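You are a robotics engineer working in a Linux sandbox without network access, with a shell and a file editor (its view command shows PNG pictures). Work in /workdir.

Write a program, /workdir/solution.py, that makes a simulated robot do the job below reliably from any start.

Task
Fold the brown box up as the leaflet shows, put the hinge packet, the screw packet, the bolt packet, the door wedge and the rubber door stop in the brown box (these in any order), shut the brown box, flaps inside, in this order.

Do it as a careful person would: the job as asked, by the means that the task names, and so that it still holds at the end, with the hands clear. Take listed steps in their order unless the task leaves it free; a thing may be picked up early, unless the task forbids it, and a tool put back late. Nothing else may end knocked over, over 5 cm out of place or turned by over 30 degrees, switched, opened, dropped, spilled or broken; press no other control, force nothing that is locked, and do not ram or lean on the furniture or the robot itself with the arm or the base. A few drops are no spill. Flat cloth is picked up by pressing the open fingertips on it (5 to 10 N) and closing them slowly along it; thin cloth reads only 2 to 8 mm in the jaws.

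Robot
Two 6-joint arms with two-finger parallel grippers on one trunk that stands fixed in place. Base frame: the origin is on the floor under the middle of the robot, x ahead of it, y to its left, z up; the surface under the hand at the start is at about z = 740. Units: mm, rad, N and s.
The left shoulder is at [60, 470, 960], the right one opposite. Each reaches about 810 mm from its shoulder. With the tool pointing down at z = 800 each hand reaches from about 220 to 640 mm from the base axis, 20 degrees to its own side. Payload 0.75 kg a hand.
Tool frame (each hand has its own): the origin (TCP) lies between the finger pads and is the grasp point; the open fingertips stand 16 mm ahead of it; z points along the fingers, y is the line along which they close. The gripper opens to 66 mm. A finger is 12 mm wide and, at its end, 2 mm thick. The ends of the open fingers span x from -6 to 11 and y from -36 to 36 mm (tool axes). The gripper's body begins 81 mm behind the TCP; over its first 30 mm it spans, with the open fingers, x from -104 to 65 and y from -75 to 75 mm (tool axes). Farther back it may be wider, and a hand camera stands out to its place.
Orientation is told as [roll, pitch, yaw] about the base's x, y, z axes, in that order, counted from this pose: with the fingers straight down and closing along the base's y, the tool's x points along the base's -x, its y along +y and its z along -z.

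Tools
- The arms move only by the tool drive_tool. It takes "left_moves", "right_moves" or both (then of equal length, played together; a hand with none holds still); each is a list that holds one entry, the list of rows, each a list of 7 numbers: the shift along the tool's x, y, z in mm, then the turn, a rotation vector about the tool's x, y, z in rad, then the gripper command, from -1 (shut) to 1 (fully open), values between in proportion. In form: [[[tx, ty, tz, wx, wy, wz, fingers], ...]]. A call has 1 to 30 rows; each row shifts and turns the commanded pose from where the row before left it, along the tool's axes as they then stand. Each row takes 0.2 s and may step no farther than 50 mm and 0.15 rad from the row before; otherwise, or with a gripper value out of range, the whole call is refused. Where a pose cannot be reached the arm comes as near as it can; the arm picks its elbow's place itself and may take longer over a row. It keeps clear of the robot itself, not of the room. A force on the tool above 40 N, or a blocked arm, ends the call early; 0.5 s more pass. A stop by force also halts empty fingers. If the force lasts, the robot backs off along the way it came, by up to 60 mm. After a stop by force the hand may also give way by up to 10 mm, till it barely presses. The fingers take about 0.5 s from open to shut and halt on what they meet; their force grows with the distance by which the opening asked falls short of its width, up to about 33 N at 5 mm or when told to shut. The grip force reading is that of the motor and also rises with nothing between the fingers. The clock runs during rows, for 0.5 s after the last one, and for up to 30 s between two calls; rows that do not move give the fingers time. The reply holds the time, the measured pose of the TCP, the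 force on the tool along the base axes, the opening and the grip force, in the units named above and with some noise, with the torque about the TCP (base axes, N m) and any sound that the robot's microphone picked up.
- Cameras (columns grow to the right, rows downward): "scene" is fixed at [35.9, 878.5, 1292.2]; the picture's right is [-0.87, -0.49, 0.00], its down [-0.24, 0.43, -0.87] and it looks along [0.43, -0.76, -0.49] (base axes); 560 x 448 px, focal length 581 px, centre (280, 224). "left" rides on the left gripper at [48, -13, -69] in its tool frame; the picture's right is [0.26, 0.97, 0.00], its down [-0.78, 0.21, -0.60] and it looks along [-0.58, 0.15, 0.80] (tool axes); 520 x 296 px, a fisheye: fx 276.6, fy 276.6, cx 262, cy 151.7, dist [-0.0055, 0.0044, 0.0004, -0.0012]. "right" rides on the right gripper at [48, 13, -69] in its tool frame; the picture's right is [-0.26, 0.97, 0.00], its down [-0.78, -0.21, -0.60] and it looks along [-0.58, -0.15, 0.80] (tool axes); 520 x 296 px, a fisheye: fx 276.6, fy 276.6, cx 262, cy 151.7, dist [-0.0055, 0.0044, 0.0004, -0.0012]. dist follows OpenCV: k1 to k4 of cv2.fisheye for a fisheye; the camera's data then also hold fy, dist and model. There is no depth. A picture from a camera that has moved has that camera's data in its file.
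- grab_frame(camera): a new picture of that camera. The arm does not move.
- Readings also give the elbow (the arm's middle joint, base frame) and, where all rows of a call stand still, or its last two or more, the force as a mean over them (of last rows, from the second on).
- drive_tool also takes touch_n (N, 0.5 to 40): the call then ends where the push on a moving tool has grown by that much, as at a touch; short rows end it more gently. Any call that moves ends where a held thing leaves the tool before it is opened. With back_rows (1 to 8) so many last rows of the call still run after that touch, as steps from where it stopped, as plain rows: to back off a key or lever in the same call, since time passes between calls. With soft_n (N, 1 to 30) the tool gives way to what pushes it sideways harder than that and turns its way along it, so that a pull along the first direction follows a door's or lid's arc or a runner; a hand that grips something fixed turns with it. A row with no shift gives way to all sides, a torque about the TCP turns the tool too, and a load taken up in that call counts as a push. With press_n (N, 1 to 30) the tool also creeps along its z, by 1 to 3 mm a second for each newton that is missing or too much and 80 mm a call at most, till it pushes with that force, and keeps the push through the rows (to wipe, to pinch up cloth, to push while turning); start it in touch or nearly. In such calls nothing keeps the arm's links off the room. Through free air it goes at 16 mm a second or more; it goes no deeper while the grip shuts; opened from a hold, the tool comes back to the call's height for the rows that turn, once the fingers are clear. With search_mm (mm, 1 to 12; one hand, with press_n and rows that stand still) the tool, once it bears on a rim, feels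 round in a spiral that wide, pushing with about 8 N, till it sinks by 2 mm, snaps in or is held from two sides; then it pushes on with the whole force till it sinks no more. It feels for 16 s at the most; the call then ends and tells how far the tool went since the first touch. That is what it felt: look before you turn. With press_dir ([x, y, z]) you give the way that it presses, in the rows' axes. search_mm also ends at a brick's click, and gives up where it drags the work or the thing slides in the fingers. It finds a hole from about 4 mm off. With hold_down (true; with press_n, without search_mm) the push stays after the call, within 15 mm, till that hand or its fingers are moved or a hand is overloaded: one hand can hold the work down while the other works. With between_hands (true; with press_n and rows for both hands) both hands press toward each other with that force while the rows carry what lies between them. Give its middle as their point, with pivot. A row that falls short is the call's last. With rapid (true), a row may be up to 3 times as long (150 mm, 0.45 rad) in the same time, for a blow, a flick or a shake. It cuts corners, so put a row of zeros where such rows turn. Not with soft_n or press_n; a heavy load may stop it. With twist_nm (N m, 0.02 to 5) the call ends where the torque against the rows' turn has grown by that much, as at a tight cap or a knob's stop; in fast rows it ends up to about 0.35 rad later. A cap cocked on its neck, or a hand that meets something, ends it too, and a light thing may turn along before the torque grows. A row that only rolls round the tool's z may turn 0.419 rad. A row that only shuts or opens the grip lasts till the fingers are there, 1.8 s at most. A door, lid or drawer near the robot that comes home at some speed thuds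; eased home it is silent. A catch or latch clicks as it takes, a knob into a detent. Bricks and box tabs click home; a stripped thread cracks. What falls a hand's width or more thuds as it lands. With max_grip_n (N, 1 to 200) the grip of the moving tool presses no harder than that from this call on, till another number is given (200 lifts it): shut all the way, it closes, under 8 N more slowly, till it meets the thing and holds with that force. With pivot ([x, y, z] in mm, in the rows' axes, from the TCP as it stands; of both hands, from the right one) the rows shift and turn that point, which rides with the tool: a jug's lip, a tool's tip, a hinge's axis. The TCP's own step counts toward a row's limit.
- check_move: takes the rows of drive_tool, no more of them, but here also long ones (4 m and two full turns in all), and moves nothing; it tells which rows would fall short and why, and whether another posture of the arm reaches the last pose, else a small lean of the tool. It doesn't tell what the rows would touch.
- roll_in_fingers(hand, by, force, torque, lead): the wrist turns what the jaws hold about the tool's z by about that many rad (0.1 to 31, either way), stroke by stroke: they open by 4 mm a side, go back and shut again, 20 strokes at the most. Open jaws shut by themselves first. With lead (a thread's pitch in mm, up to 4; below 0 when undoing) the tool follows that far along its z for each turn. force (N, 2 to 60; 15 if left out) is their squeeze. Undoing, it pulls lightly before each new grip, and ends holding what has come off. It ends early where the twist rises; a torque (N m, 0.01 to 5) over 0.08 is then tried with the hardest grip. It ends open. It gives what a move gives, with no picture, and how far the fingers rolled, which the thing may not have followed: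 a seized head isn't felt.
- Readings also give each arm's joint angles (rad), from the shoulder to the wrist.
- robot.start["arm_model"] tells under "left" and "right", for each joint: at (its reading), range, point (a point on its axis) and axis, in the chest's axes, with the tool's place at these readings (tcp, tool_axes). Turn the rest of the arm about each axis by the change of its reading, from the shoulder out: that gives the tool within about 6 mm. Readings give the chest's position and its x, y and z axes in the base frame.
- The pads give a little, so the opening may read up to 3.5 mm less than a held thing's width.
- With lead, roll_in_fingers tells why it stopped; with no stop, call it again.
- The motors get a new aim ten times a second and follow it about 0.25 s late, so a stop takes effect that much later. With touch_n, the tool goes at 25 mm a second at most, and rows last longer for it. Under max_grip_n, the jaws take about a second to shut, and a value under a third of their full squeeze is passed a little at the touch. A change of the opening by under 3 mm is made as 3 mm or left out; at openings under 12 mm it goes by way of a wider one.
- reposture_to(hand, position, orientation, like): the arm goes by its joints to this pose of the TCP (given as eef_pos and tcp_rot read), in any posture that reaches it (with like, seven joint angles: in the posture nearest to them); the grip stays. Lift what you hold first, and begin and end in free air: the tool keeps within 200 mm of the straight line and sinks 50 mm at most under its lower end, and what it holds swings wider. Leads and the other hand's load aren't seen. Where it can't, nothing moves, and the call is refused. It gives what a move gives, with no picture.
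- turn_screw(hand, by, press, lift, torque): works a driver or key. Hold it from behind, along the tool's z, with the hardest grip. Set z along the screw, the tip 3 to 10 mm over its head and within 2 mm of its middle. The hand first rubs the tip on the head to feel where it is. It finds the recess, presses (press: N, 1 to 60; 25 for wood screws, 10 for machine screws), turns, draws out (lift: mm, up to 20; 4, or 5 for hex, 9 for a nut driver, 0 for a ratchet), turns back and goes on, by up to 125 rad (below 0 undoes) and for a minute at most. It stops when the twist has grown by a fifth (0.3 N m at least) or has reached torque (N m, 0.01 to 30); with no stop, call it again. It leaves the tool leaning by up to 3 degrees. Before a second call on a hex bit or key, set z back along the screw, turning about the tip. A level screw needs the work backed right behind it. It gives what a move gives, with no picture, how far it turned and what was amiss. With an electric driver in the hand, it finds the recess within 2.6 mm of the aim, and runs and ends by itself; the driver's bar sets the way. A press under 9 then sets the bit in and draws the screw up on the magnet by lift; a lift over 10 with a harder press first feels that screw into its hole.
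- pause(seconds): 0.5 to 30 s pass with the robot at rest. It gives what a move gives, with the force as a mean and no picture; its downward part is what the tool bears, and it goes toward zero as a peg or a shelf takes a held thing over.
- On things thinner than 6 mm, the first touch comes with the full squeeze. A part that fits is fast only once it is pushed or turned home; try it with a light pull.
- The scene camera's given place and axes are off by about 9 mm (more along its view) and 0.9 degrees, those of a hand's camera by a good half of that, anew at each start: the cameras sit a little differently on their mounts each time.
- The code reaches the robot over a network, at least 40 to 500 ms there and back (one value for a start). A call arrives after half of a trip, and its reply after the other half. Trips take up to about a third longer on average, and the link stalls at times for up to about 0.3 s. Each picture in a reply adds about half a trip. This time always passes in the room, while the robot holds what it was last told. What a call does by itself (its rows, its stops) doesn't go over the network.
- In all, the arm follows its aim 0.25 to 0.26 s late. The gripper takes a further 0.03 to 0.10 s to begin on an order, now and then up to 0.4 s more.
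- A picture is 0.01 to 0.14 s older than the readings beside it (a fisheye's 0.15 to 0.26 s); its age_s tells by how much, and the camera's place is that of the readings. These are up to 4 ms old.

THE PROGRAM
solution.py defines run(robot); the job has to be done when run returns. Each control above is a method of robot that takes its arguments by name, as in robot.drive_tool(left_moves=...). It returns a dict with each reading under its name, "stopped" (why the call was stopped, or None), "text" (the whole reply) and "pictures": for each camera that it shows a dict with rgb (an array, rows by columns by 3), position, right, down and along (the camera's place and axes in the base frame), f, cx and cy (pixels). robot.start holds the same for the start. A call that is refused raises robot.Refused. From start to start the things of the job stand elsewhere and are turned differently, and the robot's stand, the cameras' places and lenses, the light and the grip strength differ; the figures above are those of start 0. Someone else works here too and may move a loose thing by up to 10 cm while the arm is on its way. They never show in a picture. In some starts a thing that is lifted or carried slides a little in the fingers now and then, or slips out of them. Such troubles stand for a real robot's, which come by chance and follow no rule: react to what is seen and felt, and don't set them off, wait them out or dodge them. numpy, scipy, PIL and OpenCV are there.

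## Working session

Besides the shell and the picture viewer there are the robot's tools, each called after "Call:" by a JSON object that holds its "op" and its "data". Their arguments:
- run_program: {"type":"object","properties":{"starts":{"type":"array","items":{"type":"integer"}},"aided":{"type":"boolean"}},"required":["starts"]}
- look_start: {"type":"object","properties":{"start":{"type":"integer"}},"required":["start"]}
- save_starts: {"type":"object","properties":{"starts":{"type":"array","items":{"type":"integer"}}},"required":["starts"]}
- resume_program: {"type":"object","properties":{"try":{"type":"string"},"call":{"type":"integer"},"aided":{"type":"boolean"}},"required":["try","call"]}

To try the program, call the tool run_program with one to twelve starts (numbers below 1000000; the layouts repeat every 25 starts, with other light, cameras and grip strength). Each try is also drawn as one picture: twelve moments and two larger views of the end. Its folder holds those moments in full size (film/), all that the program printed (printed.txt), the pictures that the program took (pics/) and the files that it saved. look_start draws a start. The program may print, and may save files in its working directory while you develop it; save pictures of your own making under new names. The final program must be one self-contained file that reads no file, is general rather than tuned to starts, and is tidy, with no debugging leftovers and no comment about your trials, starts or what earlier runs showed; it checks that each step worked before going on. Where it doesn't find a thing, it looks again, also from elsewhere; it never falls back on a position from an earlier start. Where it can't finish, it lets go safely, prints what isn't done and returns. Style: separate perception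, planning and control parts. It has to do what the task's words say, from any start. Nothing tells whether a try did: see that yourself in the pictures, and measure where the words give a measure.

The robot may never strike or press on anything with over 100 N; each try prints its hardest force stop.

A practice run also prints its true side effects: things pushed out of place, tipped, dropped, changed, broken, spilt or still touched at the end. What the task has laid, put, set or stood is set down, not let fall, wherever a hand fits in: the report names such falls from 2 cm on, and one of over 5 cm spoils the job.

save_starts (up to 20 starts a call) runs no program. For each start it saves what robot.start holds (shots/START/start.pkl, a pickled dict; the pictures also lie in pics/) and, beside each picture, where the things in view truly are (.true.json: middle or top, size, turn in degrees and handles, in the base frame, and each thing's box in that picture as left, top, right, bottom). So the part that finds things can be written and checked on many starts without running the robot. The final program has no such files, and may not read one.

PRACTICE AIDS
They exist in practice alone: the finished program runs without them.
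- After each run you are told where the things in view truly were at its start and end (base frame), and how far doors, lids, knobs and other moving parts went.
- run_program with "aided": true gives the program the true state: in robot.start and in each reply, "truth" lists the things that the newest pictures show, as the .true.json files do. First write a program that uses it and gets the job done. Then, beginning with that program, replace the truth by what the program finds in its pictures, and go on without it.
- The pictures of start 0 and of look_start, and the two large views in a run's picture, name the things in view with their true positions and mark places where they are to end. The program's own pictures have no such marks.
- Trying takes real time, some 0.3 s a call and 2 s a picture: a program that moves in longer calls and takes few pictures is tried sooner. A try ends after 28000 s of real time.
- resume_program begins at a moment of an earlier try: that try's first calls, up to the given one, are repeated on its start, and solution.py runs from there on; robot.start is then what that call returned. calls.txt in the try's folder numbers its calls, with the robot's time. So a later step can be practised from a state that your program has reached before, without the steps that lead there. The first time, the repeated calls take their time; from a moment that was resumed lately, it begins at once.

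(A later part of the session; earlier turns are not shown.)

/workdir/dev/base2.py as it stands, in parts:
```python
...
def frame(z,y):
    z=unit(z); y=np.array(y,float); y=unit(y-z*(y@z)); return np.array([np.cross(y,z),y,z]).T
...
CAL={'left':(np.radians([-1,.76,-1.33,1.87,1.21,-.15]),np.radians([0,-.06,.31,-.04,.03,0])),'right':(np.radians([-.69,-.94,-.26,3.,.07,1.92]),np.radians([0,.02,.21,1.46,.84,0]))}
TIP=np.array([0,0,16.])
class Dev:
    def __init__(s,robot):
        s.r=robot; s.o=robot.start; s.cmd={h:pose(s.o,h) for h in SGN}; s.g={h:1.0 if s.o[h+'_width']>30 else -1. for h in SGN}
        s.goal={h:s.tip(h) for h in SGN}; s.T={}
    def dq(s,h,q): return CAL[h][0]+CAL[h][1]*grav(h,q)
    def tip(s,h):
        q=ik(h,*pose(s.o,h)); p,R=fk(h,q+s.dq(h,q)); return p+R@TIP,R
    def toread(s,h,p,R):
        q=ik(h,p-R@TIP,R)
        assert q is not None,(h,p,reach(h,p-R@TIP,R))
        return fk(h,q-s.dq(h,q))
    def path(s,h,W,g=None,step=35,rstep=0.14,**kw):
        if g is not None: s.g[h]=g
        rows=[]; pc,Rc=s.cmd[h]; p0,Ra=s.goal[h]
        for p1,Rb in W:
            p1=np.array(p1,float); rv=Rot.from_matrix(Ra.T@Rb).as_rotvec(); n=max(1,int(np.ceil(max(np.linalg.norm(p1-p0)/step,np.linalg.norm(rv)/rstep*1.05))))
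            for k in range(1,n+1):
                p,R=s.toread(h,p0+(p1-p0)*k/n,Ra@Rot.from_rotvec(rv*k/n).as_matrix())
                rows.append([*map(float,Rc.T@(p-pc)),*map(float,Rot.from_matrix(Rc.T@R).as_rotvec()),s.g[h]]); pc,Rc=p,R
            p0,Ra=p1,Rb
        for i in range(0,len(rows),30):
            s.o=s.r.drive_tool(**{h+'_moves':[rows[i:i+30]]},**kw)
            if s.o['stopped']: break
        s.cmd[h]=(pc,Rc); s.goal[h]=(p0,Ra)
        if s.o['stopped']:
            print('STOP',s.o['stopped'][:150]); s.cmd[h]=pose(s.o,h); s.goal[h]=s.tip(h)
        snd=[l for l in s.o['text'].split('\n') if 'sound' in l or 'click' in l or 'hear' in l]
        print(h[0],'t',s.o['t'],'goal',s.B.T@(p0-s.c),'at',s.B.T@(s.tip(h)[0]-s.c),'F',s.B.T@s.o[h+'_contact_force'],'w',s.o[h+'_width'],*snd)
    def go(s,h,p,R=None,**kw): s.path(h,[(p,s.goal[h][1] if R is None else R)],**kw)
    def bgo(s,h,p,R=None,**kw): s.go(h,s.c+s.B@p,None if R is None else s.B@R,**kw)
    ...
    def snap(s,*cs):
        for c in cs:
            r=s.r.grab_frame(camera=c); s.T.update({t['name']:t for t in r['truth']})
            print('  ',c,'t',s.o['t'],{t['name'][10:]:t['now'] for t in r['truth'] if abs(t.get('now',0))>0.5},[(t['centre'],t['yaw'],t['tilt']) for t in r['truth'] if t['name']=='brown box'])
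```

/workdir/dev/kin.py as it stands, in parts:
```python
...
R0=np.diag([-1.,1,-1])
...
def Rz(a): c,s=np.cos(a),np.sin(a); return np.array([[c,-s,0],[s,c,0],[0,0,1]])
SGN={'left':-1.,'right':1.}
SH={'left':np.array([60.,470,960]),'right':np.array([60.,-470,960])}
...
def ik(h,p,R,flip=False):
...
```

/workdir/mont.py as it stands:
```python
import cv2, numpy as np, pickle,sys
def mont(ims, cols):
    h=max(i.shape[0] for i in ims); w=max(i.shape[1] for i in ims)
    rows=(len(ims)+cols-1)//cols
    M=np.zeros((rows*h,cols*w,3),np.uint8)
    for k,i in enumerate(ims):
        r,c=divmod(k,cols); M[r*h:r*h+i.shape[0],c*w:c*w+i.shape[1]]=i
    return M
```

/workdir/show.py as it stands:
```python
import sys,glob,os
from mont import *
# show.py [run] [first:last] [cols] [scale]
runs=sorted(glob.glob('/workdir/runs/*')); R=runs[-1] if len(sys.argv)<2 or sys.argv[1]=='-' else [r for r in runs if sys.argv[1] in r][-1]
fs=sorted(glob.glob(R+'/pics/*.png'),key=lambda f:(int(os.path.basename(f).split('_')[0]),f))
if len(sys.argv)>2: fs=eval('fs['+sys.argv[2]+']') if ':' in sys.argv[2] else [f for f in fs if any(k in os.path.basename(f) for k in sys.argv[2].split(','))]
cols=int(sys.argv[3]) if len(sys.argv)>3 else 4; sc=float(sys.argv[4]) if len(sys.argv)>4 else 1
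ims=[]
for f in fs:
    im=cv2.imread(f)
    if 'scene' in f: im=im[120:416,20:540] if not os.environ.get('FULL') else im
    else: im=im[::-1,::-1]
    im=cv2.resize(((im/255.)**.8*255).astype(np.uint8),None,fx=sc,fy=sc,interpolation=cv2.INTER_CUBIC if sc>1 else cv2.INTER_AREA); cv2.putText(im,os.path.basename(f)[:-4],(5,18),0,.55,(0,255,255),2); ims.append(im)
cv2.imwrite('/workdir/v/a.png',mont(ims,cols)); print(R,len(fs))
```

View /workdir/v/a.png

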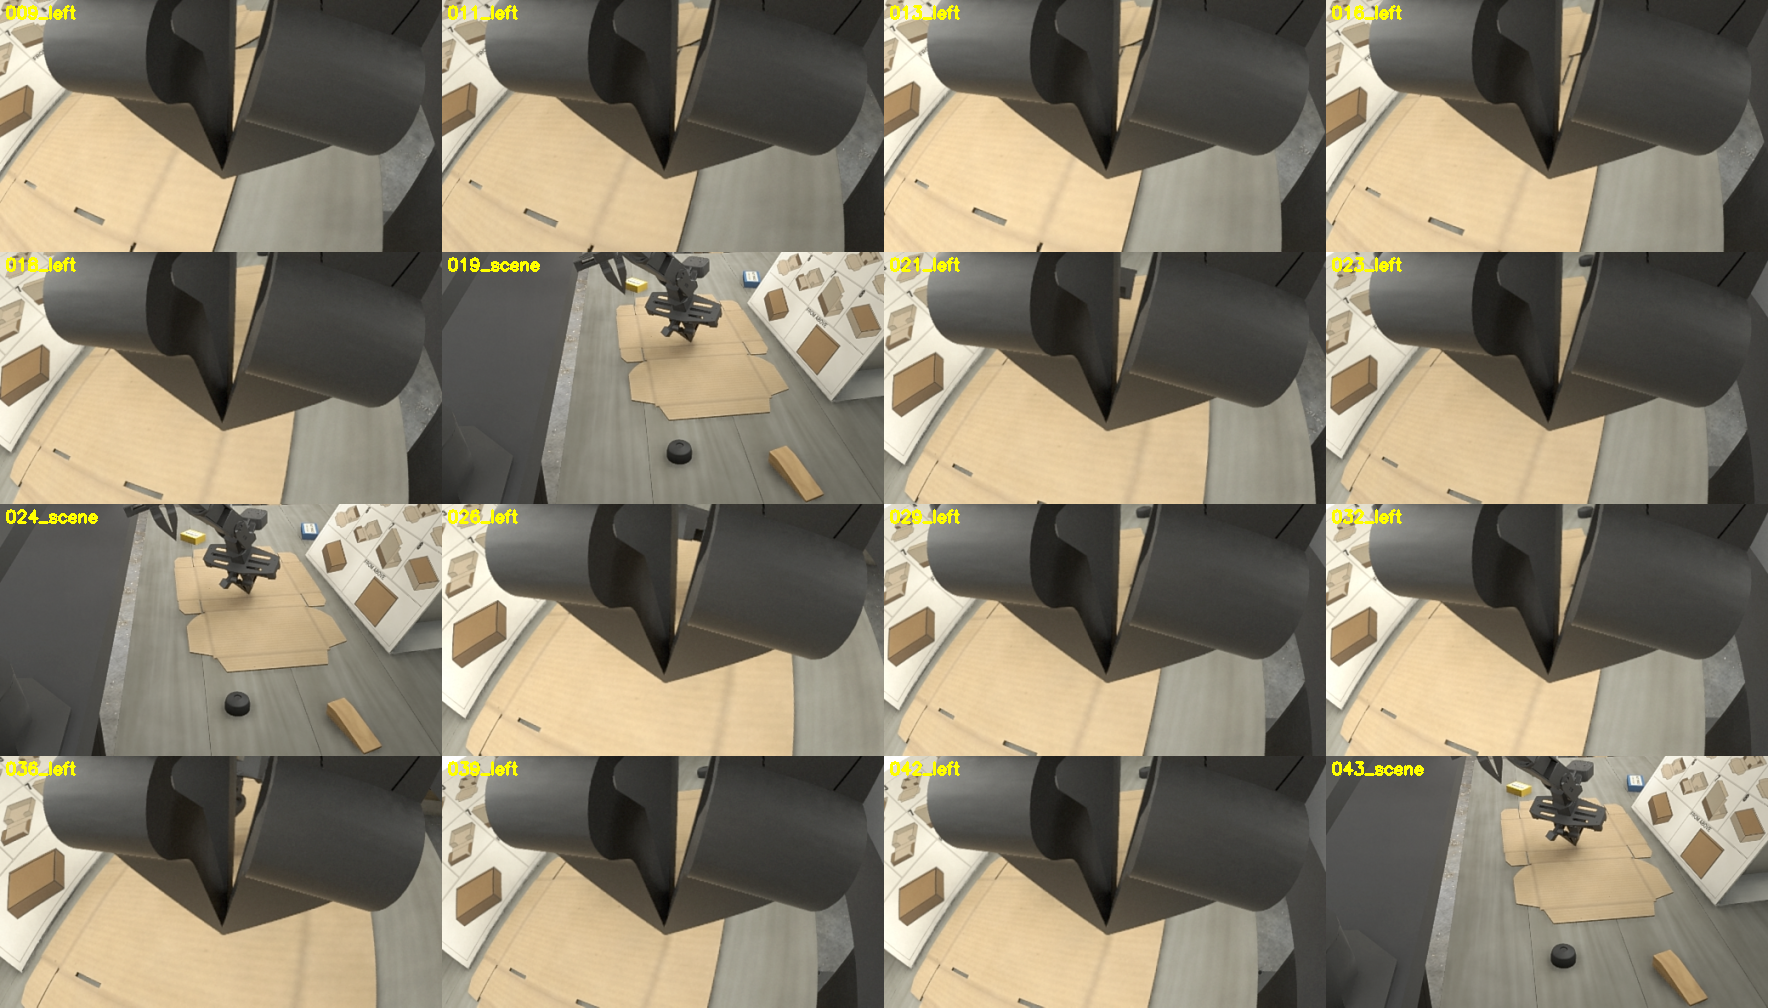

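```bash
cd /workdir; cat > dev/e5.py <<'E'
def run(robot):
    d=Dev(robot); d.c=np.array([431.3,67.2,740]); d.B=Rz(np.radians(-177.77))
    d.go('right',[300,-400,1000],R0)
    h='left'
    def chk(p,R,h='left'):
        pc,Rc=d.cmd[h]; p1,R1=d.toread(h,np.array(p)+[0,0,150],R); p2,R2=d.toread(h,np.array(p,float),R)
        rows=[[*map(float,Rc.T@(p1-pc)),*map(float,Rot.from_matrix(Rc.T@R1).as_rotvec()),d.g[h]],[*map(float,R1.T@(p2-p1)),*map(float,Rot.from_matrix(R1.T@R2).as_rotvec()),d.g[h]]]
        r=robot.check_move(**{h+'_moves':[rows]}); return r
    Rl=frame([-.35,0.1,-1],[1,0,0]); Rl=Rl if abs(ik(h,d.c+d.B@[160,-30,20],d.B@Rl)[5])<1.7 else Rl@Rz(np.pi)
    t=time.time(); r=chk(d.c+d.B@[165,-40,0],d.B@Rl); print(time.time()-t,r)
    for name,R in [('down y-along-x',frame([0,0,-1],[1,0,0])),('down',R0),('down180',R0@Rz(3.)),('tilt20',frame([.36,0,-1],[1,0,0])),('tilt40',frame([.84,0,-1],[1,0,0])),('tilt -y40',frame([0,-.84,-1],[1,0,0]))]:
        for x in (330,300,280,260,240,220):
            r=chk([x,100,740],R); print(name,x,r['text'][:260].replace('\n',' '))
    for rr in (590,595,600,603):
        try: print(rr,chk(SH[h]+[rr*.7071,-rr*.7071,-215.8],R0)['text'][:200])
        except Exception as e: print(e)
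    print('\n'*2000)
E
cat dev/kin.py dev/base2.py dev/e5.py > solution.py
```

```text
(no output)
```

Call:
{"op": "run_program", "data": {"starts": [12]}}

```text
start 12: the program ran to its end; ended at 10 s after 38 calls; force stops 0; side effects: none; picture: runs/007_start12/film.png
truly, at the start (base frame, mm): brown box middle [431.0, 67.0, 741.0], turned -178.0 degrees; hinge packet middle [657.0, 339.0, 749.0], turned -101.0 degrees; brown box inside top [431.0, 65.0, 743.0], turned -178.0 degrees; screw packet middle [329.0, 320.0, 750.0], turned 136.0 degrees; bolt packet middle [414.0, 432.0, 749.0], turned 146.0 degrees; door wedge middle [525.0, -393.0, 750.0], turned -71.0 degrees; rubber door stop middle [370.0, -334.0, 750.0], turned -156.0 degrees; brown box right back ear middle [305.0, -43.0, 741.0], turned to 0.0 degrees (shut 90.0, open 0.0); brown box right lid wing middle [319.0, -147.0, 741.0], turned to 0.0 degrees (shut 90.0, open 0.0); brown box back wall middle [436.0, -38.0, 741.0], turned to -0.0 degrees (shut 90.0, open 0.0); brown box wall top middle [426.0, 200.0, 741.0], turned to -0.0 degrees (shut 90.0, open 0.0); brown box front wall middle [427.0, 173.0, 741.0], turned to -0.0 degrees (shut 90.0, open 0.0); brown box inner wall middle [425.0, 227.0, 741.0], turned to -0.0 degrees (shut 90.0, open 0.0); brown box lid middle [439.0, -139.0, 741.0], turned to 0.0 degrees (shut 90.0, open 0.0); brown box right front ear middle [297.0, 169.0, 741.0], turned to -0.0 degrees (shut 90.0, open 0.0); brown box right side middle [301.0, 62.0, 741.0], turned to 0.0 degrees (shut 90.0, open 0.0)
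truly, at the end (base frame, mm): brown box middle [431.0, 67.0, 741.0], turned -178.0 degrees; hinge packet middle [657.0, 339.0, 749.0], turned -101.0 degrees; brown box inside top [431.0, 65.0, 743.0], turned -178.0 degrees; screw packet middle [329.0, 320.0, 750.0], turned 136.0 degrees; bolt packet middle [414.0, 432.0, 749.0], turned 146.0 degrees; door wedge middle [525.0, -393.0, 750.0], turned -71.0 degrees; rubber door stop middle [370.0, -334.0, 750.0], turned -156.0 degrees; brown box wall top middle [426.0, 200.0, 741.0], turned to -0.0 degrees (shut 90.0, open 0.0); brown box front wall middle [427.0, 173.0, 741.0], turned to -0.0 degrees (shut 90.0, open 0.0); brown box inner wall middle [425.0, 227.0, 741.0], turned to -0.0 degrees (shut 90.0, open 0.0); brown box right front ear middle [297.0, 169.0, 741.0], turned to -0.0 degrees (shut 90.0, open 0.0); brown box right side middle [301.0, 62.0, 741.0], turned to 0.0 degrees (shut 90.0, open 0.0); brown box left front ear middle [558.0, 180.0, 741.0], turned to -0.0 degrees (shut 90.0, open 0.0); brown box left side middle [562.0, 72.0, 741.0], turned to 0.0 degrees (shut 90.0, open 0.0); brown box lid flap middle [443.0, -235.0, 741.0], turned to 0.0 degrees (shut 90.0, open 0.0); brown box back wall middle [436.0, -38.0, 741.0], turned to -0.0 degrees (shut 90.0, open 0.0)
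truly, parts that move: brown box right back ear turns from 90 (shut) to 0 (open) degrees: 0 at the start, 0 to 0 on the way, 0 at the end; brown box right lid wing turns from 90 (shut) to 0 (open) degrees: 0 at the start, 0 to 0 on the way, 0 at the end; brown box back wall turns from 90 (shut) to 0 (open) degrees: -0 at the start, -0 to -0 on the way, -0 at the end; brown box wall top turns from 90 (shut) to 0 (open) degrees: -0 at the start, -0 to -0 on the way, -0 at the end; brown box front wall turns from 90 (shut) to 0 (open) degrees: -0 at the start, -0 to -0 on the way, -0 at the end; brown box inner wall turns from 90 (shut) to 0 (open) degrees: -0 at the start, -0 to -0 on the way, -0 at the end; brown box lid turns from 90 (shut) to 0 (open) degrees: 0 at the start, 0 to 0 on the way, 0 at the end; brown box right front ear turns from 90 (shut) to 0 (open) degrees: -0 at the start, -0 to -0 on the way, -0 at the end
17, 0.209, -0.157] rad about the base axes)
tilt -y40 220 left hand would fall short: row 2 (row 2: the arm would meet the robot's body; short by 87.0 mm and 0.017 rad; no clear posture reaches the last pose from here)
('left', array([477.2,  52.8, 894.2]), np.float64(608.7637665318132))
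('left', array([480.7,  49.3, 894.2]), np.float64(613.6107966785623))
('left', array([484.3,  45.7, 894.2]), np.float64(618.4602616175108))
('left', array([486.4,  43.6, 894.2]), np.float64(621.3710855675374))
```

```bash
cd /workdir; R=$(ls -d runs/* | tail -1); grep -v '^$' $R/printed.txt | cut -c1-420 | awk 'NR<4{print;next}{print substr($0,1,190)}'
```

```text
r t 2.6 goal [149.4 461.7 260. ] at [148.5 461.  262.3] F [-5.7 -1.6  1.2] w 66.0
0.43171024322509766 {'stopped': None, 'text': "left hand would fall short: row 2 (row 2: the arm would meet the robot's body; short by 31.0 mm and 0.0 rad; no clear posture reaches the last pose from here; it does with the tool turned by [0.0, 0.524, -0.07] rad about the base axes)", 'left hand would fall short': "row 2 (row 2: the arm would meet the robot's body; short by 31.0 mm and 0.0 rad; no clear posture reache
down y-along-x 330 every row is in reach
down y-along-x 300 every row is in reach
down y-along-x 280 every row is in reach
down y-along-x 260 every row is in reach
down y-along-x 240 every row is in reach
down y-along-x 220 left hand would fall short: row 2 (row 2: the arm would meet the robot's body; short by 65.0 mm and 0.0 rad; no clear posture reaches the last pose from here; it does with
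down 330 every row is in reach
down 300 every row is in reach
down 280 every row is in reach
down 260 every row is in reach
down 240 every row is in reach
down 220 left hand would fall short: row 2 (row 2: the arm would meet the robot's body; short by 6.0 mm and 0.0 rad; no clear posture reaches the last pose from here; it does with the tool t
down180 330 every row is in reach
down180 300 every row is in reach
down180 280 every row is in reach
down180 260 every row is in reach
down180 240 every row is in reach
down180 220 every row is in reach
tilt20 330 every row is in reach
tilt20 300 every row is in reach
tilt20 280 left hand would fall short: row 2 (row 2: the arm would meet the robot's body; short by 24.0 mm and 0.0 rad; no clear posture reaches the last pose from here; it does with the too
tilt20 260 left hand would fall short: row 2 (row 2: the arm would meet the robot's body; short by 35.0 mm and 0.0 rad; no clear posture reaches the last pose from here; it does with the too
tilt20 240 left hand would fall short: row 2 (row 2: the arm would meet the robot's body; short by 67.0 mm and 0.0 rad; no clear posture reaches the last pose from here; it does with the too
tilt20 220 left hand would fall short: row 2 (row 2: the arm would meet the robot's body; short by 89.0 mm and 0.017 rad; no clear posture reaches the last pose from here)
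tilt40 330 every row is in reach
tilt40 300 left hand would fall short: row 2 (row 2: the arm would meet the robot's body; short by 60.0 mm and 0.0 rad; no clear posture reaches the last pose from here; it does with the too
tilt40 280 left hand would fall short: row 2 (row 2: the arm would meet the robot's body; short by 69.0 mm and 0.0 rad; no clear posture reaches the last pose from here)
tilt40 260 left hand would fall short: row 2 (row 2: the arm would meet the robot's body; short by 80.0 mm and 0.017 rad; no clear posture reaches the last pose from here)
tilt40 240 left hand would fall short: row 2 (row 2: the arm would meet the robot's body; short by 93.0 mm and 0.017 rad; no clear posture reaches the last pose from here)
tilt40 220 left hand would fall short: row 2 (row 2: the arm would meet the robot's body; short by 103.0 mm and 0.017 rad; no clear posture reaches the last pose from here)
tilt -y40 330 every row is in reach
tilt -y40 300 every row is in reach
tilt -y40 280 every row is in reach
tilt -y40 260 every row is in reach
tilt -y40 240 left hand would fall short: row 2 (row 2: the arm would meet the robot's body; short by 33.0 mm and 0.0 rad; no clear posture reaches the last pose from here; it does with the 
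tilt -y40 220 left hand would fall short: row 2 (row 2: the arm would meet the robot's body; short by 87.0 mm and 0.017 rad; no clear posture reaches the last pose from here)
('left', array([477.2,  52.8, 894.2]), np.float64(608.7637665318132))
('left', array([480.7,  49.3, 894.2]), np.float64(613.6107966785623))
('left', array([484.3,  45.7, 894.2]), np.float64(618.4602616175108))
('left', array([486.4,  43.6, 894.2]), np.float64(621.3710855675374))
```

```bash
cd /workdir; python3 - <<'E'
s=open('dev/base2.py').read()
s=s.replace("TIP=np.array([0,0,16.])\n","")
s=s.replace("        s.goal={h:s.tip(h)","        s.off={h:np.array([0,0,16.]) for h in SGN}; s.keys=set(s.o)\n        s.goal={h:s.tip(h)")
s=s.replace("R@TIP","R@s.off[h]")
s=s.replace("    def dq(s","    def point(s,h,off):\n        p,R=s.goal[h]; off=np.array(off,float); s.goal[h]=(p+R@(off-s.off[h]),R); s.off[h]=off\n    def best(s,h,p,R):\n        return min((R,R@Rz(np.pi)),key=lambda r:abs(ik(h,s.c+s.B@p-s.B@r@s.off[h],s.B@r)[5]))\n    def dq(s")
s=s.replace("snd=[l for l in s.o['text'].split('\\n') if 'sound' in l or 'click' in l or 'hear' in l]","snd=[(k,str(v)[:150]) for k,v in s.o.items() if k not in s.keys and 'allow' not in k]")
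s=s.replace("if s.o['stopped']:\n            print","if s.o['stopped'] or any('short' in k for k in s.o):\n            print").replace("s.o['stopped'][:150]","str(s.o['stopped'])[:150]")
open('dev/base2.py','w').write(s)
E
cat > dev/e4.py <<'E'
def run(robot):
    d=Dev(robot); d.c=np.array([431.3,67.2,740]); d.B=Rz(np.radians(-177.77))
    Rr=frame(d.B.T@[.3,.45,-1],d.B.T@[-1,.6,0])
    d.bgo('right',[0,65,60],Rr,g=-1); d.bgo('right',[0,65,15]); d.bgo('right',[0,65,-4],step=4)
    h='left'
    Rl=d.best(h,[160,-30,20],frame([-.3,0.1,-1],[1,0,0])); d.point(h,[0,33*np.sign(Rl[0,1]),16])
    d.bgo(h,[165,-40,120],Rl,g=1); d.bgo(h,[165,-40,15]); d.bgo(h,[165,-40,-6],step=4); d.snap('left')
    d.bgo(h,[143,-40,-3],step=3); d.snap('left')
    for a in (15,35,60):
        a=np.radians(a); d.bgo(h,[106.5+38*np.cos(a),-40,38*np.sin(a)],step=4); d.snap('left')
    d.snap('scene')
    d.bgo(h,[106.5,-40,40],step=5); d.snap('left'); d.bgo(h,[135,-40,50],step=8); d.snap('left','scene')
    d.bgo(h,[85,-40,35],step=5); d.snap('left'); d.bgo(h,[135,-40,50],step=8); d.snap('left')
    robot.pause(seconds=20); d.snap('left')
    d.bgo(h,[100,-40,35],step=5);d.bgo(h,[70,-40,25],step=5); d.snap('left'); d.bgo(h,[100,-40,60],step=8); d.bgo(h,[135,-40,70],step=8); d.snap('left')
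    robot.pause(seconds=20); d.snap('left','scene')
    print('\n'*2000)
E
cat dev/kin.py dev/base2.py dev/e4.py > solution.py
```

```text
(no output)
```

Call:
{"op": "run_program", "data": {"starts": [12], "aided": true}}

```text
start 12: the program ran to its end; ended at 81 s after 36 calls; force stops 0; side effects: kit box is still touched; picture: runs/008_start12/film.png
truly, at the start (base frame, mm): brown box middle [431.0, 67.0, 741.0], turned -178.0 degrees; hinge packet middle [657.0, 339.0, 749.0], turned -101.0 degrees; brown box inside top [431.0, 65.0, 743.0], turned -178.0 degrees; screw packet middle [329.0, 320.0, 750.0], turned 136.0 degrees; bolt packet middle [414.0, 432.0, 749.0], turned 146.0 degrees; door wedge middle [525.0, -393.0, 750.0], turned -71.0 degrees; rubber door stop middle [370.0, -334.0, 750.0], turned -156.0 degrees; brown box right back ear middle [305.0, -43.0, 741.0], turned to 0.0 degrees (shut 90.0, open 0.0); brown box right lid wing middle [319.0, -147.0, 741.0], turned to 0.0 degrees (shut 90.0, open 0.0); brown box back wall middle [436.0, -38.0, 741.0], turned to -0.0 degrees (shut 90.0, open 0.0); brown box wall top middle [426.0, 200.0, 741.0], turned to -0.0 degrees (shut 90.0, open 0.0); brown box front wall middle [427.0, 173.0, 741.0], turned to -0.0 degrees (shut 90.0, open 0.0); brown box inner wall middle [425.0, 227.0, 741.0], turned to -0.0 degrees (shut 90.0, open 0.0); brown box lid middle [439.0, -139.0, 741.0], turned to 0.0 degrees (shut 90.0, open 0.0); brown box right front ear middle [297.0, 169.0, 741.0], turned to -0.0 degrees (shut 90.0, open 0.0); brown box right side middle [301.0, 62.0, 741.0], turned to 0.0 degrees (shut 90.0, open 0.0)
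truly, at the end (base frame, mm): brown box middle [437.0, 73.0, 741.0], turned -178.0 degrees; hinge packet middle [657.0, 339.0, 749.0], turned -101.0 degrees; brown box inside top [438.0, 72.0, 743.0], turned -178.0 degrees; screw packet middle [329.0, 320.0, 750.0], turned 136.0 degrees; bolt packet middle [414.0, 432.0, 749.0], turned 146.0 degrees; door wedge middle [525.0, -393.0, 750.0], turned -71.0 degrees; rubber door stop middle [370.0, -334.0, 750.0], turned -156.0 degrees; brown box back wall middle [441.0, -32.0, 741.0], turned to 0.0 degrees (shut 90.0, open 0.0); brown box right side middle [307.0, 69.0, 742.0], turned to 0.0 degrees (shut 90.0, open 0.0); brown box right front ear middle [304.0, 177.0, 742.0], turned to -0.0 degrees (shut 90.0, open 0.0); brown box right back ear middle [310.0, -36.0, 742.0], turned to 0.1 degrees (shut 90.0, open 0.0); brown box lid middle [444.0, -133.0, 741.0], turned to -0.0 degrees (shut 90.0, open 0.0); brown box left back ear middle [571.0, -28.0, 742.0], turned to 0.1 degrees (shut 90.0, open 0.0); brown box left side middle [568.0, 77.0, 742.0], turned to 0.0 degrees (shut 90.0, open 0.0); brown box front wall middle [434.0, 179.0, 742.0], turned to -0.0 degrees (shut 90.0, open 0.0); brown box wall top middle [433.0, 206.0, 741.0], turned to -0.0 degrees (shut 90.0, open 0.0)
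truly, parts that move: brown box right back ear turns from 90 (shut) to 0 (open) degrees: 0 at the start, 0 to 0.1 on the way, 0.1 at the end; brown box right lid wing turns from 90 (shut) to 0 (open) degrees: 0 at the start, 0 to 0 on the way, 0 at the end; brown box back wall turns from 90 (shut) to 0 (open) degrees: -0 at the start, -0 to 0.1 on the way, 0 at the end; brown box wall top turns from 90 (shut) to 0 (open) degrees: -0 at the start, -0 to -0 on the way, -0 at the end; brown box front wall turns from 90 (shut) to 0 (open) degrees: -0 at the start, -0 to -0 on the way, -0 at the end; brown box inner wall turns from 90 (shut) to 0 (open) degrees: -0 at the start, -0 to -0 on the way, -0 at the end; brown box lid turns from 90 (shut) to 0 (open) degrees: 0 at the start, -0.1 to 0 on the way, -0 at the end; brown box right front ear turns from 90 (shut) to 0 (open) degrees: -0 at the start, -0 to -0 on the way, -0 at the end
.8 -42.1  36.9] F [ 3.2 -4.4  2. ] w 66.0
l t 55.1 goal [ 70. -40.  25.] at [ 72.3 -38.8  27.5] F [ 4.1 -5.2  1.1] w 66.0
   left t 55.1 {} [([437.0, 73.0, 741.0], -178.0, 0)]
l t 57.3 goal [100. -40.  60.] at [ 96.3 -40.7  54.3] F [-4.6  6.1 -3. ] w 66.0
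l t 59.0 goal [135. -40.  70.] at [132.  -39.5  64.4] F [-2.5  5.8 -3.1] w 66.0
   left t 59.0 {} [([437.0, 73.0, 741.0], -178.0, 0)]
   left t 59.0 {} [([437.0, 73.0, 741.0], -178.0, 0)]
   scene t 59.0 {} [([437.0, 73.0, 741.0], -178.0, 0)]
```

```bash
cd /workdir; R=$(ls -d runs/* | tail -1); grep -v '^$' $R/printed.txt; python3 show.py - 3: 4 0.85
```

```text
r t 2.5 goal [ 0. 65. 60.] at [ 0.  64.5 68.3] F [-1.2 -0.9  2. ] w 0.0
r t 3.6 goal [ 0. 65. 15.] at [-0.1 62.6 21.5] F [ 0.8 -0.6  2.2] w 0.0
r t 5.3 goal [ 0. 65. -4.] at [-3.5 60.   9.3] F [ 6.3  7.3 10.4] w 0.0
l t 8.4 goal [165. -40. 120.] at [161.4 -39.5 124.5] F [-0.3 -0.3  2.5] w 66.0
l t 9.7 goal [165. -40.  15.] at [161.3 -40.7  18.6] F [-0.5  0.   2.4] w 66.0
l t 11.6 goal [165. -40.  -6.] at [161.6 -41.7  -0.3] F [ 2.2 -6.1 10. ] w 66.0
   left t 11.6 {} [([435.0, 72.0, 741.0], -178.0, 0)]
l t 14.2 goal [143. -40.  -3.] at [154.7 -38.1  -0.5] F [11.  -7.4  8.5] w 66.0
   left t 14.2 {} [([435.0, 72.0, 741.0], -178.0, 0)]
l t 15.9 goal [143.2 -40.    9.8] at [147.1 -42.6   2.4] F [ 2.5  0.9 -3.7] w 66.0
   left t 15.9 {} [([437.0, 72.0, 741.0], -178.0, 0)]
l t 17.7 goal [137.6 -40.   21.8] at [141.9 -44.2  13. ] F [ 0.4 -0.3 -3.7] w 66.0
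   left t 17.7 {} [([437.0, 72.0, 741.0], -178.0, 0)]
l t 19.6 goal [125.5 -40.   32.9] at [130.5 -44.1  25.6] F [ 0.5 -0.8 -4.7] w 66.0
   left t 19.6 {} [([437.0, 73.0, 741.0], -178.0, 0)]
   scene t 19.6 {} [([437.0, 73.0, 741.0], -178.0, 0)]
l t 21.9 goal [106.5 -40.   40. ] at [109.5 -41.8  37.1] F [ 1.9 -2.4 -1.7] w 66.0
   left t 21.9 {} [([437.0, 73.0, 741.0], -178.0, 0)]
l t 23.6 goal [135. -40.  50.] at [132.1 -42.3  45.2] F [-2.7  5.7 -3.1] w 66.0
   left t 23.6 {} [([437.0, 73.0, 741.0], -178.0, 0)]
   scene t 23.6 {} [([437.0, 73.0, 741.0], -178.0, 0)]
l t 27.2 goal [ 85. -40.  35.] at [ 87.3 -39.4  39.3] F [ 3.8 -5.5  2. ] w 66.0
   left t 27.2 {} [([437.0, 73.0, 741.0], -178.0, 0)]
l t 29.5 goal [135. -40.  50.] at [133.5 -40.2  44.1] F [-3.1  4.9 -3.6] w 66.0
   left t 29.5 {} [([437.0, 73.0, 741.0], -178.0, 0)]
   left t 29.5 {} [([437.0, 73.0, 741.0], -178.0, 0)]
l t 53.1 goal [100. -40.  35.] at [101.8 -42.1  36.9] F [ 3.2 -4.4  2. ] w 66.0
l t 55.1 goal [ 70. -40.  25.] at [ 72.3 -38.8  27.5] F [ 4.1 -5.2  1.1] w 66.0
   left t 55.1 {} [([437.0, 73.0, 741.0], -178.0, 0)]
l t 57.3 goal [100. -40.  60.] at [ 96.3 -40.7  54.3] F [-4.6  6.1 -3. ] w 66.0
l t 59.0 goal [135. -40.  70.] at [132.  -39.5  64.4] F [-2.5  5.8 -3.1] w 66.0
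   left t 59.0 {} [([437.0, 73.0, 741.0], -178.0, 0)]
   left t 59.0 {} [([437.0, 73.0, 741.0], -178.0, 0)]
   scene t 59.0 {} [([437.0, 73.0, 741.0], -178.0, 0)]
/workdir/runs/008_start12 16
```

View /workdir/v/a.png

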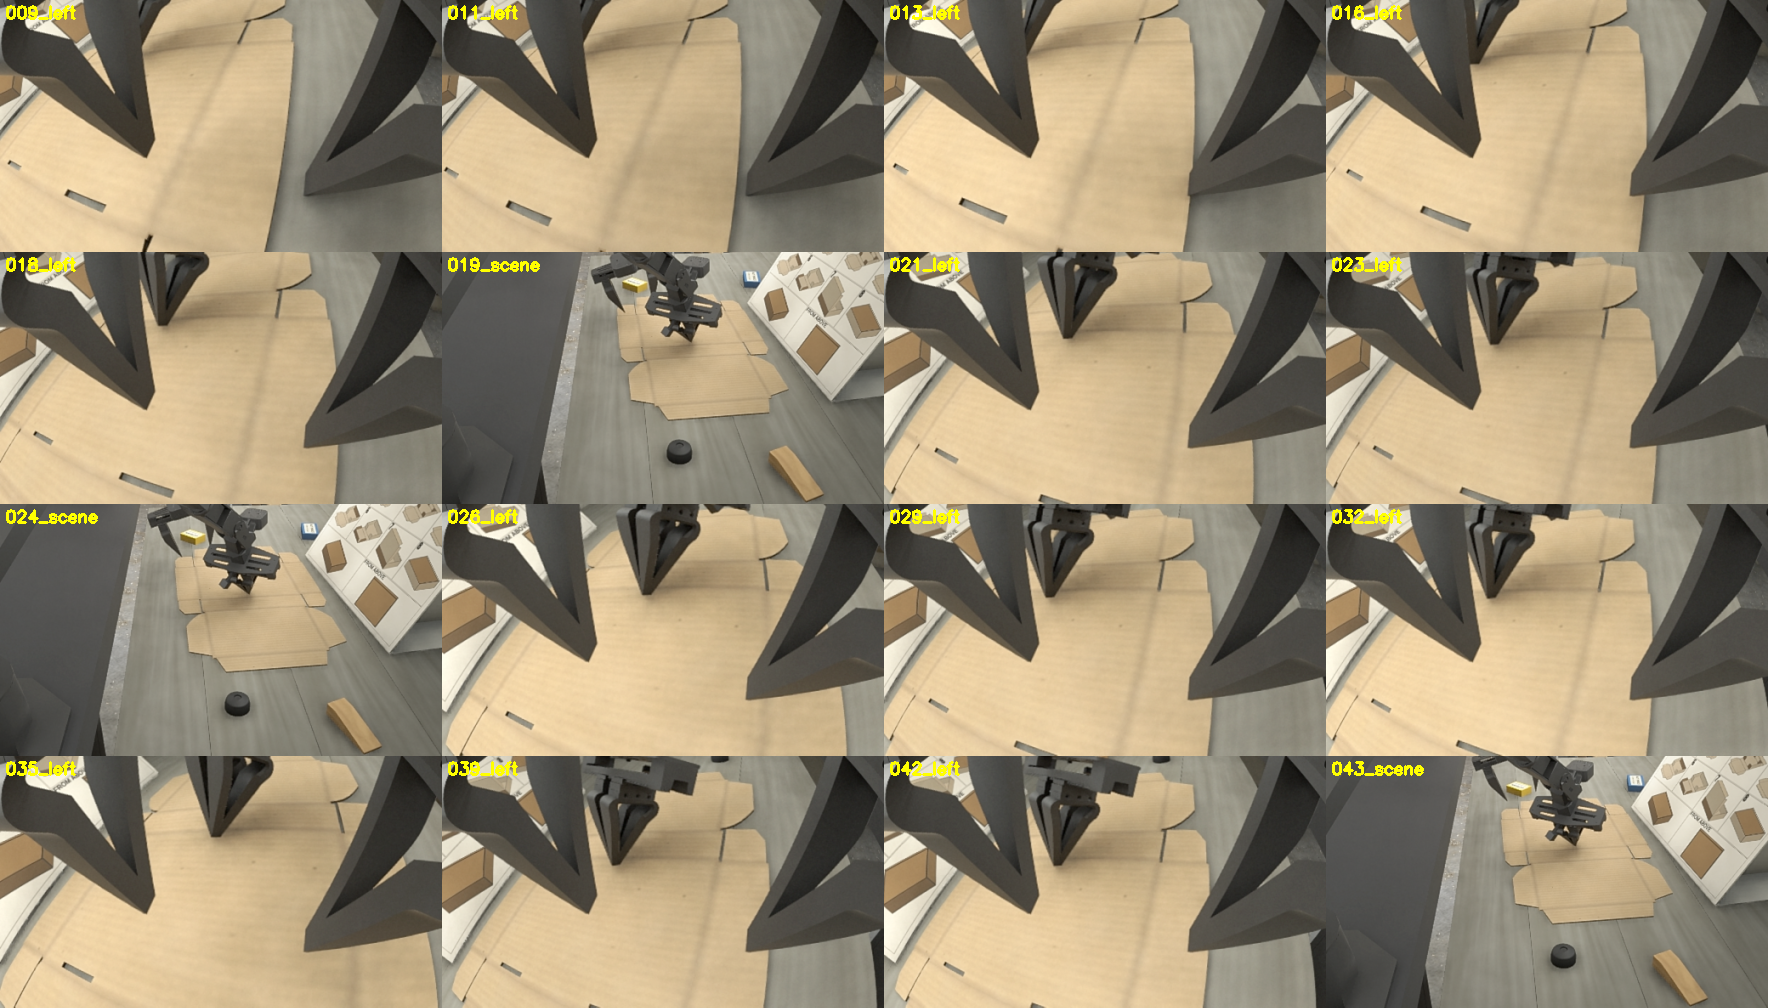

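```bash
cd /workdir; cat > dev/e4.py <<'E'
def run(robot):
    d=Dev(robot); d.c=np.array([431.3,67.2,740]); d.B=Rz(np.radians(-177.77))
    Rr=frame(d.B.T@[.3,.45,-1],d.B.T@[-1,.6,0])
    d.bgo('right',[30,65,60],Rr,g=-1); d.bgo('right',[30,65,15]); d.bgo('right',[33,69,-4],step=4)
    h='left'
    Rl=d.best(h,[160,-30,20],frame([-.3,0.1,-1],[1,0,0])); d.point(h,[0,33*np.sign(Rl[0,1]),16])
    d.bgo(h,[165,-40,120],Rl,g=1); d.bgo(h,[165,-40,15]); d.bgo(h,[165,-40,-3],step=4); 
    d.bgo(h,[150,-40,-2],step=3); d.bgo(h,[143,-40,-2],step=3);d.bgo(h,[136,-40,-2],step=3); d.snap('left')
    for a in (10,20,35,60):
        a=np.radians(a); d.bgo(h,[106.5+32*np.cos(a),-40,36*np.sin(a)],step=3); d.snap('left')
    d.snap('scene')
    d.bgo(h,[106.5,-40,40],step=5); d.snap('left'); d.bgo(h,[135,-40,50],step=8); d.snap('left','scene')
    d.bgo(h,[85,-40,35],step=5); d.snap('left'); d.bgo(h,[135,-40,50],step=8); d.snap('left')
    robot.pause(seconds=20); d.snap('left')
    d.bgo(h,[100,-40,35],step=5);d.bgo(h,[70,-40,25],step=5); d.snap('left'); d.bgo(h,[100,-40,60],step=8); d.bgo(h,[135,-40,70],step=8); d.snap('left')
    robot.pause(seconds=20); d.snap('left','scene')
    print('\n'*2000)
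E
cat dev/kin.py dev/base2.py dev/e4.py > solution.py
```

```text
(no output)
```

Call:
{"op": "run_program", "data": {"starts": [12], "aided": true}}

```text
start 12: the program ran to its end; ended at 84 s after 39 calls; force stops 0; side effects: kit box is still touched; picture: runs/009_start12/film.png
truly, at the start (base frame, mm): brown box middle [431.0, 67.0, 741.0], turned -178.0 degrees; hinge packet middle [657.0, 339.0, 749.0], turned -101.0 degrees; brown box inside top [431.0, 65.0, 743.0], turned -178.0 degrees; screw packet middle [329.0, 320.0, 750.0], turned 136.0 degrees; bolt packet middle [414.0, 432.0, 749.0], turned 146.0 degrees; door wedge middle [525.0, -393.0, 750.0], turned -71.0 degrees; rubber door stop middle [370.0, -334.0, 750.0], turned -156.0 degrees; brown box right back ear middle [305.0, -43.0, 741.0], turned to 0.0 degrees (shut 90.0, open 0.0); brown box right lid wing middle [319.0, -147.0, 741.0], turned to 0.0 degrees (shut 90.0, open 0.0); brown box back wall middle [436.0, -38.0, 741.0], turned to -0.0 degrees (shut 90.0, open 0.0); brown box wall top middle [426.0, 200.0, 741.0], turned to -0.0 degrees (shut 90.0, open 0.0); brown box front wall middle [427.0, 173.0, 741.0], turned to -0.0 degrees (shut 90.0, open 0.0); brown box inner wall middle [425.0, 227.0, 741.0], turned to -0.0 degrees (shut 90.0, open 0.0); brown box lid middle [439.0, -139.0, 741.0], turned to 0.0 degrees (shut 90.0, open 0.0); brown box right front ear middle [297.0, 169.0, 741.0], turned to -0.0 degrees (shut 90.0, open 0.0); brown box right side middle [301.0, 62.0, 741.0], turned to 0.0 degrees (shut 90.0, open 0.0)
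truly, at the end (base frame, mm): brown box middle [440.0, 67.0, 741.0], turned 180.0 degrees; hinge packet middle [657.0, 339.0, 749.0], turned -101.0 degrees; brown box inside top [440.0, 65.0, 743.0], turned 180.0 degrees; screw packet middle [329.0, 320.0, 750.0], turned 136.0 degrees; bolt packet middle [414.0, 432.0, 749.0], turned 146.0 degrees; door wedge middle [525.0, -393.0, 750.0], turned -71.0 degrees; rubber door stop middle [370.0, -334.0, 750.0], turned -156.0 degrees; brown box back wall middle [439.0, -39.0, 741.0], turned to 0.1 degrees (shut 90.0, open 0.0); brown box right side middle [309.0, 67.0, 742.0], turned to 0.9 degrees (shut 90.0, open 0.0); brown box right back ear middle [309.0, -38.0, 742.0], turned to 0.1 degrees (shut 90.0, open 0.0); brown box right front ear middle [310.0, 175.0, 742.0], turned to -0.0 degrees (shut 90.0, open 0.0); brown box lid middle [439.0, -139.0, 742.0], turned to -0.0 degrees (shut 90.0, open 0.0); brown box front wall middle [440.0, 173.0, 742.0], turned to 0.0 degrees (shut 90.0, open 0.0); brown box right lid wing middle [319.0, -142.0, 741.0], turned to 0.0 degrees (shut 90.0, open 0.0); brown box left back ear middle [570.0, -39.0, 742.0], turned to 0.3 degrees (shut 90.0, open 0.0); brown box wall top middle [440.0, 200.0, 742.0], turned to -0.0 degrees (shut 90.0, open 0.0)
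truly, parts that move: brown box right back ear turns from 90 (shut) to 0 (open) degrees: 0 at the start, 0 to 0.1 on the way, 0.1 at the end; brown box right lid wing turns from 90 (shut) to 0 (open) degrees: 0 at the start, 0 to 0 on the way, 0 at the end; brown box back wall turns from 90 (shut) to 0 (open) degrees: -0 at the start, -0 to 0.1 on the way, 0.1 at the end; brown box wall top turns from 90 (shut) to 0 (open) degrees: -0 at the start, -0 to -0 on the way, -0 at the end; brown box front wall turns from 90 (shut) to 0 (open) degrees: -0 at the start, -0 to -0 on the way, 0 at the end; brown box inner wall turns from 90 (shut) to 0 (open) degrees: -0 at the start, -0 to -0 on the way, -0 at the end; brown box lid turns from 90 (shut) to 0 (open) degrees: 0 at the start, 0 to 0 on the way, -0 at the end; brown box right front ear turns from 90 (shut) to 0 (open) degrees: -0 at the start, -0 to -0 on the way, -0 at the end
0.  25.] at [ 71.6 -42.1  26.5] F [ 3.1 -5.   1.4] w 66.0
   left t 58.1 {'right side': 1.0} [([440.0, 67.0, 741.0], 180.0, 0)]
l t 60.3 goal [100. -40.  60.] at [ 96.1 -42.9  54.6] F [-3.1  4.9 -2.3] w 66.0
l t 62.0 goal [135. -40.  70.] at [131.5 -40.3  65.9] F [-3.5  5.4 -3.1] w 66.0
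   left t 62.0 {'right side': 0.9} [([440.0, 67.0, 741.0], 180.0, 0)]
   left t 62.0 {'right side': 0.9} [([440.0, 67.0, 741.0], 180.0, 0)]
   scene t 62.0 {'right side': 0.9} [([440.0, 67.0, 741.0], 180.0, 0)]
```

```bash
cd /workdir; R=$(ls -d runs/* | tail -1); grep -v '^$' $R/printed.txt; python3 show.py - 3: 4 0.7
```

```text
r t 2.5 goal [30. 65. 60.] at [30.  63.9 68.7] F [-1.3 -1.1  2. ] w 0.0
r t 3.6 goal [30. 65. 15.] at [27.9 63.1 22.8] F [-1.  -2.1  2.1] w 0.0
r t 5.3 goal [33. 69. -4.] at [27.1 62.6  9.5] F [2.4 3.1 8.5] w 0.0
l t 8.4 goal [165. -40. 120.] at [160.9 -39.2 123.8] F [-0.4 -0.3  2.5] w 66.0
l t 9.7 goal [165. -40.  15.] at [161.5 -40.8  18.8] F [-1.5  0.6  2.1] w 66.0
l t 11.4 goal [165. -40.  -3.] at [161.3 -41.8   0.4] F [ 0.3 -2.3  2.3] w 66.0
l t 13.3 goal [150. -40.  -2.] at [153.6 -40.3  -0. ] F [ 5.1 -5.6  3.7] w 66.0
l t 14.6 goal [143. -40.  -2.] at [153.3 -40.1  -0.3] F [ 10.  -10.7  11.7] w 66.0
l t 15.9 goal [136. -40.  -2.] at [151.7 -39.7  -0.4] F [12.3 -9.8 11. ] w 66.0
   left t 15.9 {} [([434.0, 68.0, 741.0], -178.0, 0)]
l t 17.5 goal [138.  -40.    6.3] at [145.3 -41.6   1. ] F [ 3.9 -2.1 -1.8] w 66.0
   left t 17.5 {} [([439.0, 67.0, 741.0], -180.0, 0)]
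l t 19.1 goal [136.6 -40.   12.3] at [143.6 -44.1   2.8] F [ 2.6  0.6 -5.3] w 66.0
   left t 19.1 {'right side': 1.0} [([440.0, 66.0, 741.0], 180.0, 0)]
l t 20.8 goal [132.7 -40.   20.6] at [135.2 -45.6  12.8] F [ 1.5 -1.5 -3.4] w 66.0
   left t 20.8 {'right side': 1.0} [([440.0, 66.0, 741.0], 180.0, 0)]
l t 22.8 goal [122.5 -40.   31.2] at [124.6 -43.4  24.4] F [ 0.3 -0.1 -5. ] w 66.0
   left t 22.8 {'right side': 1.0} [([440.0, 66.0, 741.0], 180.0, 0)]
   scene t 22.8 {'right side': 1.0} [([440.0, 67.0, 741.0], 180.0, 0)]
l t 25.0 goal [106.5 -40.   40. ] at [109.6 -44.2  33.3] F [ 0.6 -0.2 -3.9] w 66.0
   left t 25.0 {'right side': 1.0} [([440.0, 67.0, 741.0], 180.0, 0)]
l t 26.7 goal [135. -40.  50.] at [130.9 -42.1  46.3] F [-2.6  4.8 -3.2] w 66.0
   left t 26.7 {'right side': 1.0} [([440.0, 67.0, 741.0], 180.0, 0)]
   scene t 26.7 {'right side': 1.0} [([440.0, 67.0, 741.0], 180.0, 0)]
l t 30.2 goal [ 85. -40.  35.] at [ 86.  -41.3  36.7] F [ 4.1 -4.8  1.3] w 66.0
   left t 30.2 {'right side': 1.0} [([440.0, 67.0, 741.0], 180.0, 0)]
l t 32.5 goal [135. -40.  50.] at [130.2 -40.4  46.1] F [-3.6  5.7 -2.6] w 66.0
   left t 32.5 {'right side': 1.0} [([440.0, 67.0, 741.0], 180.0, 0)]
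   left t 32.5 {'right side': 1.0} [([440.0, 67.0, 741.0], 180.0, 0)]
l t 56.1 goal [100. -40.  35.] at [101.3 -42.2  37. ] F [ 3.6 -5.   1.9] w 66.0
l t 58.1 goal [ 70. -40.  25.] at [ 71.6 -42.1  26.5] F [ 3.1 -5.   1.4] w 66.0
   left t 58.1 {'right side': 1.0} [([440.0, 67.0, 741.0], 180.0, 0)]
l t 60.3 goal [100. -40.  60.] at [ 96.1 -42.9  54.6] F [-3.1  4.9 -2.3] w 66.0
l t 62.0 goal [135. -40.  70.] at [131.5 -40.3  65.9] F [-3.5  5.4 -3.1] w 66.0
   left t 62.0 {'right side': 0.9} [([440.0, 67.0, 741.0], 180.0, 0)]
   left t 62.0 {'right side': 0.9} [([440.0, 67.0, 741.0], 180.0, 0)]
   scene t 62.0 {'right side': 0.9} [([440.0, 67.0, 741.0], 180.0, 0)]
/workdir/runs/009_start12 16
```

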